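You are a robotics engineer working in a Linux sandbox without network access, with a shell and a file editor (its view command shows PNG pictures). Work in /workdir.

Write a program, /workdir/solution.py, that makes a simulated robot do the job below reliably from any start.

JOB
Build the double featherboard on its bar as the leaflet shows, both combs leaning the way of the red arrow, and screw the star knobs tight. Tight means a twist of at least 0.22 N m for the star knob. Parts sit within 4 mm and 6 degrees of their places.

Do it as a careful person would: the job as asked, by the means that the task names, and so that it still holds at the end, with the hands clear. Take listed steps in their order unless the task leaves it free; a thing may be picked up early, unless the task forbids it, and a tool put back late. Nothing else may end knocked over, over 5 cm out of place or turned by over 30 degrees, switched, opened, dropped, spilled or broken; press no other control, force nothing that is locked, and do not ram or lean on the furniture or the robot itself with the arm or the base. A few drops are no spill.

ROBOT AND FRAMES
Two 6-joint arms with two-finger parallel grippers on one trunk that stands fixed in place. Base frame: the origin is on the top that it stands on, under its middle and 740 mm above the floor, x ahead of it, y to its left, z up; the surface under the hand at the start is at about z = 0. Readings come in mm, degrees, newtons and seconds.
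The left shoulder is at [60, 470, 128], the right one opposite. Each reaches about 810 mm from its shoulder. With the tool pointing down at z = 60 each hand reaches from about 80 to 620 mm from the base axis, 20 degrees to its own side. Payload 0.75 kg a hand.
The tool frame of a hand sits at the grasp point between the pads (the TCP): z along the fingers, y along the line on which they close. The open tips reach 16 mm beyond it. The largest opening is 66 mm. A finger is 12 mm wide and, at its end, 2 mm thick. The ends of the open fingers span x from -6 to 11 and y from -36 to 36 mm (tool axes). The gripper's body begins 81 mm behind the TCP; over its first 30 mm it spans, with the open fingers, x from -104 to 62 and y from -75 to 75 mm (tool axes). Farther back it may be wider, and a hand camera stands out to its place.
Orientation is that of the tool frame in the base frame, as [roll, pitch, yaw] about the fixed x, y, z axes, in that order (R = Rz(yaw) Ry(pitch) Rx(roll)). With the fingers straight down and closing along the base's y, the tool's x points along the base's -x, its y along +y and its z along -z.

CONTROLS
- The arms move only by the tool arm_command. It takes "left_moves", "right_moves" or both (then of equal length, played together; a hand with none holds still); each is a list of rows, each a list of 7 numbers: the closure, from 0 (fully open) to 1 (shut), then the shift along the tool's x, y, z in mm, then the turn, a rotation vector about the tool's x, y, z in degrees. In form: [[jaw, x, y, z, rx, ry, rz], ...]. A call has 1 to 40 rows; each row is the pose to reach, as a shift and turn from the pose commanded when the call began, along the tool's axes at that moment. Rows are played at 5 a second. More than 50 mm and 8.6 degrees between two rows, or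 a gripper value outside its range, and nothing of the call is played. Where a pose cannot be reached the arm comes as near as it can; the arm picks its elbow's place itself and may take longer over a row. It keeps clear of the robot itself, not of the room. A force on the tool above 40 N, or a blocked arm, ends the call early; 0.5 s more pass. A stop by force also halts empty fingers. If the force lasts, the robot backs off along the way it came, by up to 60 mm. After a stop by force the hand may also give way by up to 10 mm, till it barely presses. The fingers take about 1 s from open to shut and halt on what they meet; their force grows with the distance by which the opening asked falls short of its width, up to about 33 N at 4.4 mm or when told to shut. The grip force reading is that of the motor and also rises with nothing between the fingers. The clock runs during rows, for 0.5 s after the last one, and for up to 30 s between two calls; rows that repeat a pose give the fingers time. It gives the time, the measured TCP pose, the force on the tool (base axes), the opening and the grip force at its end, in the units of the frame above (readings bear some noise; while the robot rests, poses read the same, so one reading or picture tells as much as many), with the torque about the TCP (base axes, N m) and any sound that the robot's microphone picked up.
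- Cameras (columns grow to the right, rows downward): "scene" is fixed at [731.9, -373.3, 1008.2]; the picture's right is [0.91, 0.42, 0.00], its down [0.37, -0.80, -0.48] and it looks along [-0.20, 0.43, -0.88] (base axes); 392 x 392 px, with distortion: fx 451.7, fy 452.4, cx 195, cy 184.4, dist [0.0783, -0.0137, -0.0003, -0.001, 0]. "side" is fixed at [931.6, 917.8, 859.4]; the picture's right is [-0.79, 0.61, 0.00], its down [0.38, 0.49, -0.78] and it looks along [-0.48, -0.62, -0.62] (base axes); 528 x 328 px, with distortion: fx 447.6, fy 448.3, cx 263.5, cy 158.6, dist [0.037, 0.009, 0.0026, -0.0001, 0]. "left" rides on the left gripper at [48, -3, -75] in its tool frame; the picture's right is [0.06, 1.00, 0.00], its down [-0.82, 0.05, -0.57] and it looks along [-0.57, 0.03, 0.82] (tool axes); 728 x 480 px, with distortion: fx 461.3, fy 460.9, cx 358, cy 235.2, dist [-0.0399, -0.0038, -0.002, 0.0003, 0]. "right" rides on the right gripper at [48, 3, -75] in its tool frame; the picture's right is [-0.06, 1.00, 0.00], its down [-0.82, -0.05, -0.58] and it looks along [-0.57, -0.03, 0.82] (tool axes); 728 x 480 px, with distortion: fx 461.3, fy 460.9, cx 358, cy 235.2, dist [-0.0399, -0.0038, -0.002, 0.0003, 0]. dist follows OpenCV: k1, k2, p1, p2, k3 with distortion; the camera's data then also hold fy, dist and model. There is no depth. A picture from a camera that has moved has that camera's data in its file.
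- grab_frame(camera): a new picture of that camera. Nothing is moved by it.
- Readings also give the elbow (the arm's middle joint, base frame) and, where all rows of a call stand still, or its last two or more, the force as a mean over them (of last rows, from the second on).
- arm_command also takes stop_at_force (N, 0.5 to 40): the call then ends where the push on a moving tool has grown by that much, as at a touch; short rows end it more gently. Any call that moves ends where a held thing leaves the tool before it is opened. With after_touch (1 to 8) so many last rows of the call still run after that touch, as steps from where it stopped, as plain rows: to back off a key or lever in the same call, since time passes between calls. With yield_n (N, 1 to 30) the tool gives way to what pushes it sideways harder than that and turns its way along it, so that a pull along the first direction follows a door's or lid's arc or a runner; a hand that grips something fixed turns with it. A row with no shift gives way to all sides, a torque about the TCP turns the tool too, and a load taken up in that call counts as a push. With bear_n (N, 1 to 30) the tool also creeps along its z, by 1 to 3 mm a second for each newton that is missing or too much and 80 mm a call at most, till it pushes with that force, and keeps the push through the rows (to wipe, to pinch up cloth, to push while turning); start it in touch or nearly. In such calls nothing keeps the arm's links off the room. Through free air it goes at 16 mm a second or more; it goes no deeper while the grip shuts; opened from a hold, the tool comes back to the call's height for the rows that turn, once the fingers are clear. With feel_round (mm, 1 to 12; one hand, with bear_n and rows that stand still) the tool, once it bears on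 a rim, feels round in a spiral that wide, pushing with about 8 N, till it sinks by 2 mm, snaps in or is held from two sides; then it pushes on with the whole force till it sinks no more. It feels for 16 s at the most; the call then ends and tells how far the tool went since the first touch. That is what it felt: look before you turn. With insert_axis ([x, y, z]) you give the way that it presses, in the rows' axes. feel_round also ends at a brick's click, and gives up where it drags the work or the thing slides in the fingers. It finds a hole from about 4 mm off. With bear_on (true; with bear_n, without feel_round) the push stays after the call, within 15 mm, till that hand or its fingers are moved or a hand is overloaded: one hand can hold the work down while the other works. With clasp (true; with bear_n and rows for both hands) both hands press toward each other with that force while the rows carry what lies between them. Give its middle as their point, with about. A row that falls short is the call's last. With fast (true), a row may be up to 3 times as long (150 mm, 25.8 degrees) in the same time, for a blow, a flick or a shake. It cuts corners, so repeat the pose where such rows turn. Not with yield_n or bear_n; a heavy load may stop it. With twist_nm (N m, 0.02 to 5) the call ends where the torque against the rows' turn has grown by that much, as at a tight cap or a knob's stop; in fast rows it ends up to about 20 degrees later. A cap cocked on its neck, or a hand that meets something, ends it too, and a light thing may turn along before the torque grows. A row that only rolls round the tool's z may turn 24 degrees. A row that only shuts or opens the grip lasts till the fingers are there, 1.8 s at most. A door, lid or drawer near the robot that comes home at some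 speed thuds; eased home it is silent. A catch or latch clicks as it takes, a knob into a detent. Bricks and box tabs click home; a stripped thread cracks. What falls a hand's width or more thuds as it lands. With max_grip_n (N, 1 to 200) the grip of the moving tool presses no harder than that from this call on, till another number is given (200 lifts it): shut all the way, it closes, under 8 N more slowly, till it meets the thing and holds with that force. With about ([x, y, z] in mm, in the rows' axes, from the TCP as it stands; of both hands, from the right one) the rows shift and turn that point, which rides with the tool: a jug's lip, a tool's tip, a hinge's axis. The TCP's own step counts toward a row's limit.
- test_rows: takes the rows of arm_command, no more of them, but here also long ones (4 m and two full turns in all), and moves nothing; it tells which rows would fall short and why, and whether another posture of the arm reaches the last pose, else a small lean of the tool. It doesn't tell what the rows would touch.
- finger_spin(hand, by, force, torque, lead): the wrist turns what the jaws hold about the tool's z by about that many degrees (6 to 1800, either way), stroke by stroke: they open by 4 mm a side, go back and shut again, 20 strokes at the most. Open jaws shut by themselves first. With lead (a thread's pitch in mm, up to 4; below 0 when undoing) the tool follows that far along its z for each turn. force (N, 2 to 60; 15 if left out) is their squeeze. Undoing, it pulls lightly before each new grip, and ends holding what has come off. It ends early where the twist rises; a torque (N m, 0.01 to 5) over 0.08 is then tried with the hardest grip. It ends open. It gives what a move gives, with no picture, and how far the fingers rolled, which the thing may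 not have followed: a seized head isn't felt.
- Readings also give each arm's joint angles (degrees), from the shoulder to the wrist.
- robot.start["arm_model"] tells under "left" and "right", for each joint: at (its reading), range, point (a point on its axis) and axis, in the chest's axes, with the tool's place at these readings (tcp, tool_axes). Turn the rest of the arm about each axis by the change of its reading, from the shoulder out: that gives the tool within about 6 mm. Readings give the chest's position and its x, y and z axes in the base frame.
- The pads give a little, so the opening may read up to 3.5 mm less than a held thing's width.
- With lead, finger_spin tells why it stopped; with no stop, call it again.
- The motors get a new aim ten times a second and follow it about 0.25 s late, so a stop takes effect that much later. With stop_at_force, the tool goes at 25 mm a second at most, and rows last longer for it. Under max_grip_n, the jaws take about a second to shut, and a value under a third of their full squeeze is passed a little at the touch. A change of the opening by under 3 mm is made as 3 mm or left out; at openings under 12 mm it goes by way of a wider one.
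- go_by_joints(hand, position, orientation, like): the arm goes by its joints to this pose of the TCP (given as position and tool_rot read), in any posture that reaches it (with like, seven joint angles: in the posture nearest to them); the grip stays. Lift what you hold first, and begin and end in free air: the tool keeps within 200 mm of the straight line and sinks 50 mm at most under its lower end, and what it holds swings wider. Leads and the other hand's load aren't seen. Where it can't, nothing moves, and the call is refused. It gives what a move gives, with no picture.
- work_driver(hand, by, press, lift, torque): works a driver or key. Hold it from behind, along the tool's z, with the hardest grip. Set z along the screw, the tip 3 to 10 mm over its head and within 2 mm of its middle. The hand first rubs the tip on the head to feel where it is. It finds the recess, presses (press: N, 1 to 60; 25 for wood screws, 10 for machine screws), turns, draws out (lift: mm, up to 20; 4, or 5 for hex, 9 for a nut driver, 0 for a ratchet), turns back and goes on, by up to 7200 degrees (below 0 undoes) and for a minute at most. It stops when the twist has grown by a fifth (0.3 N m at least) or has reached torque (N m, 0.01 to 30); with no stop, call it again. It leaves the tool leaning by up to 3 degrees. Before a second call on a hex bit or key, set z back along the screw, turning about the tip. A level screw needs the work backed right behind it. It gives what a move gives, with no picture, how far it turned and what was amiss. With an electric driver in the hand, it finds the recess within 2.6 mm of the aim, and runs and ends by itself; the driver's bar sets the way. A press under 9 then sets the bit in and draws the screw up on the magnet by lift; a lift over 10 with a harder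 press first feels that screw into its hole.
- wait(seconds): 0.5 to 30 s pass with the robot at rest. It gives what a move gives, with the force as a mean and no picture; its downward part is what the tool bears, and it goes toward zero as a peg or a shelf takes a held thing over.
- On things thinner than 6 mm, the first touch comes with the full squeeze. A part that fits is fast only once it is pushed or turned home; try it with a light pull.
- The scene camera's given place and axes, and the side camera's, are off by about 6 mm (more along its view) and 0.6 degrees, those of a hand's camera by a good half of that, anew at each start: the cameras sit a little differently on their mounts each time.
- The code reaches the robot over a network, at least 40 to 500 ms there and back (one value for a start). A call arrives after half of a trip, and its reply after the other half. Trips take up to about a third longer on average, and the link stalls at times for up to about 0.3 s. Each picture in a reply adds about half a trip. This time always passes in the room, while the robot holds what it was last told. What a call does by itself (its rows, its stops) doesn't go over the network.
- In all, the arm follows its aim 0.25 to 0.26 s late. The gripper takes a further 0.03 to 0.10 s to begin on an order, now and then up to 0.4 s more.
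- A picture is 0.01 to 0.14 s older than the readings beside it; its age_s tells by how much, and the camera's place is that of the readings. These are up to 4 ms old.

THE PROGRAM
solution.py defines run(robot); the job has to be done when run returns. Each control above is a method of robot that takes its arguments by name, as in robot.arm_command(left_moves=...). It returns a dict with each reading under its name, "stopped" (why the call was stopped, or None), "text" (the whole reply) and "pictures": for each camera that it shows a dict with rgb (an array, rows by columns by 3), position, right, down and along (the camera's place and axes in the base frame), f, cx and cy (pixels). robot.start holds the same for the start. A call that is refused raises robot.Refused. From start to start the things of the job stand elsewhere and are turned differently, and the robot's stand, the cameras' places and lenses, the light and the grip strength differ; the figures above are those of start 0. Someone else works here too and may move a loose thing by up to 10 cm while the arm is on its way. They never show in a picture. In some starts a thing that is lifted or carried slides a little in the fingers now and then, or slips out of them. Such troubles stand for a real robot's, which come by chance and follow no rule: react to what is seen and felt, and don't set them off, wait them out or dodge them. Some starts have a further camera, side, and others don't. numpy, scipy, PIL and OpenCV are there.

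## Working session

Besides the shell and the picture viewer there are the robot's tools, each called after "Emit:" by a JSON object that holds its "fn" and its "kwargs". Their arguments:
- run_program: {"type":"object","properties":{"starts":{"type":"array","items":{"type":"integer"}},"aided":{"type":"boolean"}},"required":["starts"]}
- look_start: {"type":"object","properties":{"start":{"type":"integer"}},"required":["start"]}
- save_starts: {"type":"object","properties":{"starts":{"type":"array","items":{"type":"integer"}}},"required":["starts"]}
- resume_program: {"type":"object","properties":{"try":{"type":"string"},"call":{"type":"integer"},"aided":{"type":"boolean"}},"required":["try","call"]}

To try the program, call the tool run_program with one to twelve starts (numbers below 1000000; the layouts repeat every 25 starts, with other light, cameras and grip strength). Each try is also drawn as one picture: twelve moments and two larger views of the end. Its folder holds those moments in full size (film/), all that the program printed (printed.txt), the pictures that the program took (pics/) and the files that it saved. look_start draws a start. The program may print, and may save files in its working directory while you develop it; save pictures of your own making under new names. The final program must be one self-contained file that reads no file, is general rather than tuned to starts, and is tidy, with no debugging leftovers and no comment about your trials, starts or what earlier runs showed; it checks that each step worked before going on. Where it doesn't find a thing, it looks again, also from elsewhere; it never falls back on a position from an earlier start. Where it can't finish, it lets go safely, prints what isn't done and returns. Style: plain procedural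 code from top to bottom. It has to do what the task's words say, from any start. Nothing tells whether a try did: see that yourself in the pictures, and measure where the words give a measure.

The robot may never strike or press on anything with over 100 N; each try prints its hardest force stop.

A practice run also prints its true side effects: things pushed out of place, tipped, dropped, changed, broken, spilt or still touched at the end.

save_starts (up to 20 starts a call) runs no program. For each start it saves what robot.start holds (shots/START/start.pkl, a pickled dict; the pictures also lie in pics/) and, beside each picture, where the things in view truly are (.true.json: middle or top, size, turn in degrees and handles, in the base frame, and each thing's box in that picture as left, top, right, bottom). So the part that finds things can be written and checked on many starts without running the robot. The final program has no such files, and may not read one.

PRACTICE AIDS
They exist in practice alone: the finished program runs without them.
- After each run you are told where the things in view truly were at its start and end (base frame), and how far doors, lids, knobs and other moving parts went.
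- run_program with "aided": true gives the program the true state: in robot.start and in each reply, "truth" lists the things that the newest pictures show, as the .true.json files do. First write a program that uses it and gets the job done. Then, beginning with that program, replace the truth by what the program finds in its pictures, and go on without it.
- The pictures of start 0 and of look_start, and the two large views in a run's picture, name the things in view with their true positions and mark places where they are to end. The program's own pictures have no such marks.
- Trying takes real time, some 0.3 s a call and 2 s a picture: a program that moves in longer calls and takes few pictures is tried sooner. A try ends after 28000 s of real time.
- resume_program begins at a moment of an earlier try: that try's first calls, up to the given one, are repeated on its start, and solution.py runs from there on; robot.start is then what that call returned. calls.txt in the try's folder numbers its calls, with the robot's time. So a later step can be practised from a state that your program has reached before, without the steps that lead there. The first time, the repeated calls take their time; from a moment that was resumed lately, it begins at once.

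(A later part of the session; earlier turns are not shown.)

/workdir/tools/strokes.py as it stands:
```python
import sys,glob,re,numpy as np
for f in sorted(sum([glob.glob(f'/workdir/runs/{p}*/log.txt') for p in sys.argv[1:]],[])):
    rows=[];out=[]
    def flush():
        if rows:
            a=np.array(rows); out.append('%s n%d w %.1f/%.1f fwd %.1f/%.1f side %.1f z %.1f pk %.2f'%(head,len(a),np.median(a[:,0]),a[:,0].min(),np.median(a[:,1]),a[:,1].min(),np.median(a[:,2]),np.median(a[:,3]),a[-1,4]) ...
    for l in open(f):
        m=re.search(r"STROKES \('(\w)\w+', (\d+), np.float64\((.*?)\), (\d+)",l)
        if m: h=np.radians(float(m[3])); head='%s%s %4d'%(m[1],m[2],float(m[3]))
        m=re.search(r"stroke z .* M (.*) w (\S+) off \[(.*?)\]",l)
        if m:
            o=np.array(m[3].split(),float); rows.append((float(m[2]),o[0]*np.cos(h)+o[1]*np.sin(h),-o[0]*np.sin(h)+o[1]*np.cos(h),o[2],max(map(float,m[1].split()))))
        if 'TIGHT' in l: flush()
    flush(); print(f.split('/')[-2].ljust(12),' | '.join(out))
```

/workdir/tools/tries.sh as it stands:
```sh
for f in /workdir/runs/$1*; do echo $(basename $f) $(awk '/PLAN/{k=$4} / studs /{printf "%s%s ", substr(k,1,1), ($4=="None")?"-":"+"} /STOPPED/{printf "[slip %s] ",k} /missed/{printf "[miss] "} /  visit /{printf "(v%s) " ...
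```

Emit:
{"fn": "run_program", "kwargs": {"starts": [144,145,146,147,148,149,150,151,152,153,154,155], "aided": true}}

```text
start 144: the program ran to its end; ended at 1484 s after 875 calls; force stops 0; side effects: none; picture: runs/039_start144/film.png
truly, at the start (base frame, mm): ash featherboard middle [466.0, -274.0, 18.0], turned 1.0 degrees; ash featherboard middle [431.0, 252.0, 18.0], turned 59.0 degrees; walnut spacer middle [451.0, -214.0, 18.0], turned -162.0 degrees; thick brass washer middle [580.0, -215.0, 21.0], turned 90.0 degrees; walnut spacer middle [533.0, 255.0, 18.0], turned -123.0 degrees; thick brass washer middle [580.0, 305.0, 21.0], turned 90.0 degrees; star knob middle [642.0, -11.0, 20.0], turned 133.0 degrees; star knob middle [635.0, 72.0, 20.0], turned -159.0 degrees; featherboard leaflet middle [206.0, 37.0, 133.0], turned 83.0 degrees; mitre slot bar middle [505.0, 45.0, 49.0], turned 90.0 degrees; featherboard kit board middle [550.0, 45.0, 12.0], turned 90.0 degrees
truly, at the end (base frame, mm): ash featherboard middle [500.0, 45.0, 63.0], turned 90.0 degrees; ash featherboard middle [500.0, 45.0, 27.0], turned 90.0 degrees; walnut spacer middle [505.0, -1.0, 45.0], turned -42.0 degrees; thick brass washer middle [506.0, -1.0, 74.0], turned 103.0 degrees; walnut spacer middle [506.0, 90.0, 45.0], turned -137.0 degrees; thick brass washer middle [505.0, 90.0, 74.0], turned 69.0 degrees; star knob middle [505.0, 1.0, 86.0], turned 106.0 degrees; star knob middle [504.0, 90.0, 86.0], turned 159.0 degrees
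The featherboard is built and both knobs are tight.

start 145: the program ran to its end; ended at 1910 s after 959 calls; force stops 0; side effects: none; picture: runs/039_start145/film.png
truly, at the start (base frame, mm): ash featherboard middle [359.0, -223.0, 18.0], turned 33.0 degrees; ash featherboard middle [387.0, 306.0, 18.0], turned 148.0 degrees; walnut spacer middle [482.0, -172.0, 18.0], turned -137.0 degrees; thick brass washer middle [530.0, -165.0, 21.0], turned 90.0 degrees; walnut spacer middle [536.0, 405.0, 18.0], turned -171.0 degrees; thick brass washer middle [530.0, 355.0, 21.0], turned 90.0 degrees; star knob middle [656.0, -6.0, 20.0], turned 168.0 degrees; star knob middle [660.0, 269.0, 20.0], turned -154.0 degrees; featherboard leaflet middle [164.0, 15.0, 133.0], turned 90.0 degrees; mitre slot bar middle [455.0, 95.0, 49.0], turned 90.0 degrees; featherboard kit board middle [500.0, 95.0, 12.0], turned 90.0 degrees
truly, at the end (base frame, mm): ash featherboard middle [448.0, 94.0, 63.0], turned 90.0 degrees; ash featherboard middle [450.0, 94.0, 27.0], turned 90.0 degrees; walnut spacer middle [455.0, 48.0, 45.0], turned -121.0 degrees; thick brass washer middle [456.0, 48.0, 74.0], turned 92.0 degrees; walnut spacer middle [456.0, 138.0, 45.0], turned 138.0 degrees; thick brass washer middle [456.0, 138.0, 74.0], turned 60.0 degrees; star knob middle [454.0, 139.0, 86.0], turned 160.0 degrees; star knob middle [454.0, 49.0, 86.0], turned 162.0 degrees
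The featherboard is built and both knobs are tight.

start 146: the program ran to its end; ended at 1419 s after 852 calls; force stops 0; side effects: none; picture: runs/039_start146/film.png
truly, at the start (base frame, mm): ash featherboard middle [444.0, -150.0, 18.0], turned 90.0 degrees; ash featherboard middle [468.0, 330.0, 18.0], turned 99.0 degrees; walnut spacer middle [541.0, -165.0, 18.0], turned 25.0 degrees; thick brass washer middle [580.0, -215.0, 21.0], turned 90.0 degrees; walnut spacer middle [538.0, 303.0, 18.0], turned 178.0 degrees; thick brass washer middle [580.0, 305.0, 21.0], turned 90.0 degrees; star knob middle [650.0, 51.0, 20.0], turned -30.0 degrees; star knob middle [656.0, 151.0, 20.0], turned -62.0 degrees; featherboard leaflet middle [212.0, 14.0, 133.0], turned 99.0 degrees; mitre slot bar middle [505.0, 45.0, 49.0], turned 90.0 degrees; featherboard kit board middle [550.0, 45.0, 12.0], turned 90.0 degrees
truly, at the end (base frame, mm): ash featherboard middle [498.0, 45.0, 63.0], turned 92.0 degrees; ash featherboard middle [501.0, 45.0, 27.0], turned 90.0 degrees; walnut spacer middle [506.0, -1.0, 45.0], turned 42.0 degrees; thick brass washer middle [506.0, -1.0, 74.0], turned 92.0 degrees; walnut spacer middle [506.0, 88.0, 45.0], turned 150.0 degrees; thick brass washer middle [506.0, 88.0, 74.0], turned 62.0 degrees; star knob middle [506.0, -2.0, 86.0], turned -57.0 degrees; star knob middle [505.0, 88.0, 86.0], turned -93.0 degrees
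The featherboard is built and both knobs are tight.

start 147: the program ran to its end; ended at 1918 s after 1026 calls; force stops 0; side effects: none; picture: runs/039_start147/film.png
truly, at the start (base frame, mm): ash featherboard middle [412.0, -268.0, 18.0], turned 173.0 degrees; ash featherboard middle [444.0, 367.0, 18.0], turned -8.0 degrees; walnut spacer middle [535.0, -215.0, 18.0], turned -30.0 degrees; thick brass washer middle [580.0, -215.0, 21.0], turned 90.0 degrees; walnut spacer middle [526.0, 246.0, 18.0], turned 155.0 degrees; thick brass washer middle [580.0, 305.0, 21.0], turned 90.0 degrees; star knob middle [549.0, -308.0, 20.0], turned -101.0 degrees; star knob middle [677.0, 64.0, 20.0], turned 163.0 degrees; featherboard leaflet middle [232.0, 28.0, 133.0], turned 82.0 degrees; mitre slot bar middle [505.0, 45.0, 49.0], turned 90.0 degrees; featherboard kit board middle [550.0, 45.0, 12.0], turned 90.0 degrees
truly, at the end (base frame, mm): ash featherboard middle [496.0, 45.0, 27.0], turned 90.0 degrees; ash featherboard middle [500.0, 44.0, 63.0], turned 90.0 degrees; walnut spacer middle [505.0, -1.0, 45.0], turned -16.0 degrees; thick brass washer middle [505.0, -1.0, 74.0], turned 89.0 degrees; walnut spacer middle [505.0, 89.0, 45.0], turned 141.0 degrees; thick brass washer middle [506.0, 89.0, 74.0], turned 60.0 degrees; star knob middle [505.0, -2.0, 86.0], turned -111.0 degrees; star knob middle [505.0, 90.0, 86.0], turned 124.0 degrees
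The featherboard is built and both knobs are tight.

start 148: the program ran to its end; ended at 1585 s after 955 calls; force stops 0; side effects: none; picture: runs/039_start148/film.png
truly, at the start (base frame, mm): ash featherboard middle [437.0, -178.0, 18.0], turned -121.0 degrees; ash featherboard middle [434.0, 245.0, 18.0], turned 81.0 degrees; walnut spacer middle [537.0, -214.0, 18.0], turned -23.0 degrees; thick brass washer middle [580.0, -215.0, 21.0], turned 90.0 degrees; walnut spacer middle [528.0, 235.0, 18.0], turned -145.0 degrees; thick brass washer middle [580.0, 305.0, 21.0], turned 90.0 degrees; star knob middle [658.0, -230.0, 20.0], turned -13.0 degrees; star knob middle [716.0, 221.0, 20.0], turned 46.0 degrees; featherboard leaflet middle [202.0, 3.0, 133.0], turned 95.0 degrees; mitre slot bar middle [505.0, 45.0, 49.0], turned 90.0 degrees; featherboard kit board middle [550.0, 45.0, 12.0], turned 90.0 degrees
truly, at the end (base frame, mm): ash featherboard middle [500.0, 46.0, 63.0], turned 90.0 degrees; ash featherboard middle [497.0, 46.0, 27.0], turned 89.0 degrees; walnut spacer middle [505.0, 1.0, 45.0], turned -8.0 degrees; thick brass washer middle [505.0, 0.0, 74.0], turned 105.0 degrees; walnut spacer middle [505.0, 91.0, 45.0], turned -146.0 degrees; thick brass washer middle [506.0, 90.0, 74.0], turned 74.0 degrees; star knob middle [506.0, 0.0, 86.0], turned -1.0 degrees; star knob middle [506.0, 89.0, 86.0], turned -32.0 degrees
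The featherboard is built and both knobs are tight.

start 149: the program ran to its end; ended at 1728 s after 916 calls; force stops 0; side effects: none; picture: runs/039_start149/film.png
truly, at the start (base frame, mm): ash featherboard middle [386.0, -197.0, 18.0], turned 171.0 degrees; ash featherboard middle [363.0, 400.0, 18.0], turned -87.0 degrees; walnut spacer middle [502.0, -115.0, 18.0], turned 131.0 degrees; thick brass washer middle [530.0, -165.0, 21.0], turned 90.0 degrees; walnut spacer middle [499.0, 294.0, 18.0], turned 100.0 degrees; thick brass washer middle [530.0, 355.0, 21.0], turned 90.0 degrees; star knob middle [659.0, -50.0, 20.0], turned 36.0 degrees; star knob middle [647.0, 74.0, 20.0], turned -36.0 degrees; featherboard leaflet middle [158.0, 76.0, 133.0], turned 90.0 degrees; mitre slot bar middle [455.0, 95.0, 49.0], turned 90.0 degrees; featherboard kit board middle [500.0, 95.0, 12.0], turned 90.0 degrees
truly, at the end (base frame, mm): ash featherboard middle [451.0, 95.0, 63.0], turned 90.0 degrees; ash featherboard middle [449.0, 95.0, 27.0], turned 90.0 degrees; walnut spacer middle [455.0, 50.0, 45.0], turned 129.0 degrees; thick brass washer middle [456.0, 50.0, 74.0], turned 101.0 degrees; walnut spacer middle [456.0, 139.0, 45.0], turned 104.0 degrees; thick brass washer middle [456.0, 140.0, 74.0], turned 60.0 degrees; star knob middle [457.0, 51.0, 86.0], turned 36.0 degrees; star knob middle [456.0, 139.0, 86.0], turned -96.0 degrees
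The featherboard is built and both knobs are tight.

start 150: the program ran to its end; ended at 1723 s after 880 calls; force stops 0; side effects: none; picture: runs/039_start150/film.png
truly, at the start (base frame, mm): ash featherboard middle [372.0, -232.0, 18.0], turned 2.0 degrees; ash featherboard middle [445.0, 324.0, 18.0], turned -75.0 degrees; walnut spacer middle [500.0, -175.0, 18.0], turned 175.0 degrees; thick brass washer middle [530.0, -215.0, 21.0], turned 90.0 degrees; walnut spacer middle [525.0, 230.0, 18.0], turned 90.0 degrees; thick brass washer middle [530.0, 305.0, 21.0], turned 90.0 degrees; star knob middle [583.0, 146.0, 20.0], turned 35.0 degrees; star knob middle [640.0, 219.0, 20.0], turned 154.0 degrees; mitre slot bar middle [455.0, 45.0, 49.0], turned 90.0 degrees; featherboard leaflet middle [185.0, 130.0, 133.0], turned 88.0 degrees; featherboard kit board middle [500.0, 45.0, 12.0], turned 90.0 degrees
truly, at the end (base frame, mm): ash featherboard middle [450.0, 46.0, 63.0], turned 90.0 degrees; ash featherboard middle [447.0, 46.0, 27.0], turned 89.0 degrees; walnut spacer middle [456.0, 0.0, 45.0], turned -169.0 degrees; thick brass washer middle [456.0, 0.0, 74.0], turned 102.0 degrees; walnut spacer middle [456.0, 89.0, 45.0], turned 73.0 degrees; thick brass washer middle [455.0, 90.0, 74.0], turned 48.0 degrees; star knob middle [456.0, 89.0, 86.0], turned -24.0 degrees; star knob middle [455.0, 1.0, 86.0], turned 89.0 degrees
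The featherboard is built and both knobs are tight.

start 151: the program ran to its end; ended at 1715 s after 878 calls; force stops 0; side effects: none; picture: runs/039_start151/film.png
truly, at the start (base frame, mm): ash featherboard middle [456.0, -215.0, 18.0], turned 79.0 degrees; ash featherboard middle [419.0, 342.0, 18.0], turned -114.0 degrees; walnut spacer middle [537.0, -209.0, 18.0], turned 75.0 degrees; thick brass washer middle [580.0, -215.0, 21.0], turned 90.0 degrees; walnut spacer middle [523.0, 286.0, 18.0], turned -174.0 degrees; thick brass washer middle [580.0, 305.0, 21.0], turned 90.0 degrees; star knob middle [640.0, 53.0, 20.0], turned 93.0 degrees; star knob middle [639.0, 167.0, 20.0], turned -44.0 degrees; featherboard leaflet middle [209.0, -16.0, 133.0], turned 95.0 degrees; mitre slot bar middle [505.0, 45.0, 49.0], turned 90.0 degrees; featherboard kit board middle [550.0, 45.0, 12.0], turned 90.0 degrees
truly, at the end (base frame, mm): ash featherboard middle [498.0, 46.0, 63.0], turned 90.0 degrees; ash featherboard middle [497.0, 46.0, 27.0], turned 90.0 degrees; walnut spacer middle [505.0, 0.0, 45.0], turned 90.0 degrees; thick brass washer middle [506.0, 0.0, 74.0], turned 101.0 degrees; walnut spacer middle [506.0, 90.0, 45.0], turned 172.0 degrees; thick brass washer middle [506.0, 91.0, 74.0], turned 72.0 degrees; star knob middle [506.0, 1.0, 86.0], turned 52.0 degrees; star knob middle [505.0, 89.0, 86.0], turned -89.0 degrees
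The featherboard is built and both knobs are tight.

start 152: the program ran to its end; ended at 1531 s after 932 calls; force stops 0; side effects: none; picture: runs/039_start152/film.png
truly, at the start (base frame, mm): ash featherboard middle [448.0, -197.0, 18.0], turned -111.0 degrees; ash featherboard middle [361.0, 404.0, 18.0], turned 37.0 degrees; walnut spacer middle [545.0, -86.0, 18.0], turned 10.0 degrees; thick brass washer middle [530.0, -165.0, 21.0], turned 90.0 degrees; walnut spacer middle [481.0, 343.0, 18.0], turned -97.0 degrees; thick brass washer middle [530.0, 355.0, 21.0], turned 90.0 degrees; star knob middle [635.0, -9.0, 20.0], turned -15.0 degrees; star knob middle [590.0, 401.0, 20.0], turned -49.0 degrees; featherboard leaflet middle [174.0, 70.0, 133.0], turned 92.0 degrees; mitre slot bar middle [455.0, 95.0, 49.0], turned 90.0 degrees; featherboard kit board middle [500.0, 95.0, 12.0], turned 90.0 degrees
truly, at the end (base frame, mm): ash featherboard middle [450.0, 95.0, 63.0], turned 90.0 degrees; ash featherboard middle [448.0, 94.0, 27.0], turned 89.0 degrees; walnut spacer middle [456.0, 49.0, 45.0], turned 25.0 degrees; thick brass washer middle [455.0, 49.0, 74.0], turned 119.0 degrees; walnut spacer middle [456.0, 138.0, 45.0], turned -126.0 degrees; thick brass washer middle [455.0, 139.0, 74.0], turned 61.0 degrees; star knob middle [456.0, 49.0, 86.0], turned -24.0 degrees; star knob middle [455.0, 138.0, 86.0], turned -129.0 degrees
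The featherboard is built and both knobs are tight.

start 153: the program ran to its end; ended at 1691 s after 877 calls; force stops 0; side effects: none; picture: runs/039_start153/film.png
truly, at the start (base frame, mm): ash featherboard middle [450.0, -261.0, 18.0], turned -75.0 degrees; ash featherboard middle [415.0, 318.0, 18.0], turned -163.0 degrees; walnut spacer middle [527.0, -138.0, 18.0], turned -71.0 degrees; thick brass washer middle [580.0, -215.0, 21.0], turned 90.0 degrees; walnut spacer middle [575.0, 230.0, 18.0], turned 90.0 degrees; thick brass washer middle [580.0, 305.0, 21.0], turned 90.0 degrees; star knob middle [562.0, -295.0, 20.0], turned -68.0 degrees; star knob middle [635.0, 154.0, 20.0], turned 166.0 degrees; featherboard leaflet middle [201.0, 60.0, 133.0], turned 94.0 degrees; mitre slot bar middle [505.0, 45.0, 49.0], turned 90.0 degrees; featherboard kit board middle [550.0, 45.0, 12.0], turned 90.0 degrees
truly, at the end (base frame, mm): ash featherboard middle [498.0, 45.0, 63.0], turned 90.0 degrees; ash featherboard middle [499.0, 46.0, 27.0], turned 90.0 degrees; walnut spacer middle [505.0, -1.0, 45.0], turned -57.0 degrees; thick brass washer middle [506.0, 0.0, 74.0], turned 103.0 degrees; walnut spacer middle [505.0, 90.0, 45.0], turned 96.0 degrees; thick brass washer middle [506.0, 90.0, 74.0], turned 60.0 degrees; star knob middle [505.0, -2.0, 86.0], turned -89.0 degrees; star knob middle [505.0, 90.0, 86.0], turned 125.0 degrees
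The featherboard is built and both knobs are tight.

start 154: the program ran to its end; ended at 1529 s after 895 calls; force stops 0; side effects: none; picture: runs/039_start154/film.png
truly, at the start (base frame, mm): ash featherboard middle [372.0, -214.0, 18.0], turned 82.0 degrees; ash featherboard middle [361.0, 390.0, 18.0], turned 43.0 degrees; walnut spacer middle [510.0, -121.0, 18.0], turned -103.0 degrees; thick brass washer middle [530.0, -165.0, 21.0], turned 90.0 degrees; walnut spacer middle [484.0, 307.0, 18.0], turned -9.0 degrees; thick brass washer middle [530.0, 355.0, 21.0], turned 90.0 degrees; star knob middle [458.0, -251.0, 20.0], turned 65.0 degrees; star knob middle [601.0, 163.0, 20.0], turned -142.0 degrees; featherboard leaflet middle [189.0, 87.0, 133.0], turned 85.0 degrees; mitre slot bar middle [455.0, 95.0, 49.0], turned 90.0 degrees; featherboard kit board middle [500.0, 95.0, 12.0], turned 90.0 degrees
truly, at the end (base frame, mm): ash featherboard middle [449.0, 93.0, 63.0], turned 92.0 degrees; ash featherboard middle [450.0, 94.0, 27.0], turned 90.0 degrees; walnut spacer middle [456.0, 48.0, 45.0], turned -103.0 degrees; thick brass washer middle [456.0, 48.0, 74.0], turned 107.0 degrees; walnut spacer middle [456.0, 138.0, 45.0], turned -39.0 degrees; thick brass washer middle [455.0, 138.0, 74.0], turned 61.0 degrees; star knob middle [457.0, 48.0, 86.0], turned -26.0 degrees; star knob middle [454.0, 139.0, 86.0], turned 158.0 degrees
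The featherboard is built and both knobs are tight.

start 155: the program ran to its end; ended at 1927 s after 1111 calls; force stops 0; side effects: none; picture: runs/039_start155/film.png
truly, at the start (base frame, mm): ash featherboard middle [428.0, -242.0, 18.0], turned 15.0 degrees; ash featherboard middle [426.0, 271.0, 18.0], turned -53.0 degrees; walnut spacer middle [536.0, -140.0, 18.0], turned -41.0 degrees; thick brass washer middle [580.0, -215.0, 21.0], turned 90.0 degrees; walnut spacer middle [528.0, 267.0, 18.0], turned 149.0 degrees; thick brass washer middle [580.0, 305.0, 21.0], turned 90.0 degrees; star knob middle [608.0, -286.0, 20.0], turned 82.0 degrees; star knob middle [651.0, -24.0, 20.0], turned -13.0 degrees; featherboard leaflet middle [227.0, 154.0, 133.0], turned 96.0 degrees; mitre slot bar middle [505.0, 45.0, 49.0], turned 90.0 degrees; featherboard kit board middle [550.0, 45.0, 12.0], turned 90.0 degrees
truly, at the end (base frame, mm): ash featherboard middle [499.0, 45.0, 27.0], turned 89.0 degrees; ash featherboard middle [500.0, 44.0, 63.0], turned 90.0 degrees; walnut spacer middle [505.0, 0.0, 45.0], turned -29.0 degrees; thick brass washer middle [504.0, -1.0, 74.0], turned 104.0 degrees; walnut spacer middle [505.0, 89.0, 45.0], turned 135.0 degrees; thick brass washer middle [506.0, 89.0, 74.0], turned 65.0 degrees; star knob middle [506.0, 0.0, 86.0], turned 54.0 degrees; star knob middle [506.0, 88.0, 86.0], turned -37.0 degrees
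Trouble: the left arm was stopped: stopped in row 5 (left hand): the held thing left the tool; the commanded pose is now the measured one
The featherboard is built and both knobs are tight.
```

```bash
cd /workdir && ls && bash tools/tries.sh 039 2>&1 | tail -40; python3 tools/strokes.py 039 2>&1 | tail -40; cat tools/mk.sh
```

```text
pics
runs
shots
solution.py
src
start0
tools
view
039_start144 c+ s+ s+ c+ w+ (vwa) w+ k+ k+
039_start145 c+ (vsp) s+ s- s+ c+ w+ (vwa) w+ k+ k+
039_start146 c+ s+ s+ c+ w+ (vwa) w+ k+ k+
039_start147 c- c+ s+ (vsp) s+ c- c- c+ w+ (vwa) w+ k+ k+
039_start148 (vkn) (vkn) (vco) c+ s+ s+ c+ w+ w+ k+ k+
039_start149 c+ (vsp) s+ s+ c+ w+ (vwa) w+ k+ k+
039_start150 c+ s+ s+ c+ w+ w+ (vwa) k+ k+
039_start151 c+ s+ s+ c+ w+ (vwa) w+ k+ k+
039_start152 c+ s+ s+ c+ w+ (vwa) w+ (vwa) k+ k+
039_start153 c+ s+ s+ c+ w+ (vwa) w+ k+ k+
039_start154 c+ s+ s+ c+ w+ (vwa) w+ k+ k+
039_start155 [slip comb] (vco) (vco) (vco) c- c- c- c+ s+ s+ c- c- c+ w+ (vwa) w+ (vwa) k- k+ k+
039_start144 r40   10 n31 w 35.8/35.5 fwd 0.4/-0.5 side 1.1 z 4.0 pk 0.51 | l20  -76 n31 w 35.5/35.2 fwd 1.8/0.3 side -0.9 z 3.5 pk 0.49
039_start145 l20  -75 n31 w 35.5/35.5 fwd 0.6/-0.3 side -0.2 z 1.8 pk 0.50 | l20  -82 n31 w 35.7/35.5 fwd 0.8/-1.0 side -0.3 z 2.1 pk 0.50
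039_start146 l35  -82 n31 w 35.6/35.6 fwd 1.4/0.3 side -1.0 z 4.2 pk 0.54 | l20  -76 n31 w 35.6/35.3 fwd 1.4/0.1 side -0.6 z 3.3 pk 0.52
039_start147 l20  -76 n31 w 35.6/34.9 fwd -1.1/-2.1 side 1.3 z 3.1 pk 0.47 | r40   10 n31 w 35.8/35.6 fwd 1.5/0.5 side -0.2 z 4.2 pk 0.47
039_start148 l20  -76 n31 w 35.5/34.8 fwd 1.8/-0.5 side -1.1 z 3.6 pk 0.53 | r40   10 n31 w 35.5/35.1 fwd 2.7/1.6 side -1.7 z 4.6 pk 0.43
039_start149 l20  -83 n31 w 35.6/35.4 fwd -0.1/-1.2 side -0.4 z 2.9 pk 0.50 | l20  -76 n31 w 35.8/35.5 fwd 1.1/0.1 side -1.1 z 1.7 pk 0.59
039_start150 r30   13 n31 w 35.5/35.2 fwd 2.0/1.1 side -2.6 z 3.8 pk 0.46 | l20  -79 n31 w 35.6/35.4 fwd 0.8/-0.6 side 0.4 z 2.1 pk 0.48
039_start151 l40  -82 n31 w 35.6/35.0 fwd 1.5/0.5 side -0.2 z 5.0 pk 0.53 | l20  -76 n31 w 35.6/35.0 fwd 1.5/0.3 side -0.6 z 3.6 pk 0.44
039_start152 l20  -83 n31 w 35.4/34.8 fwd -1.2/-2.0 side -0.4 z 2.6 pk 0.52 | l20  -76 n31 w 35.6/35.4 fwd -1.2/-1.8 side -0.7 z 2.4 pk 0.47
039_start153 l25  -76 n31 w 35.7/34.9 fwd 0.4/-1.0 side -0.1 z 2.9 pk 0.48 | r40   10 n31 w 35.7/35.5 fwd -0.2/-1.4 side 0.9 z 3.8 pk 0.53
039_start154 l20  -82 n31 w 35.8/35.4 fwd -0.6/-1.9 side 0.6 z 2.8 pk 0.55 | l20  -75 n31 w 35.8/35.6 fwd 0.6/-0.4 side 0.1 z -0.1 pk 0.51
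039_start155 l25  -88 n31 w 35.3/34.9 fwd -0.2/-0.9 side 1.1 z 2.5 pk 0.48 | r40   10 n31 w 35.3/34.9 fwd 1.3/0.1 side -1.9 z 5.5 pk 0.51
#!/bin/sh
# mk.sh        -> development build (with logging);  mk.sh final -> the plain program
cd /workdir
cat src/[a-w]_*.py > solution.py
[ "$1" = final ] || cat src/z_dev.py >> solution.py
python -c "import ast;ast.parse(open('solution.py').read())" && wc -l solution.py
```

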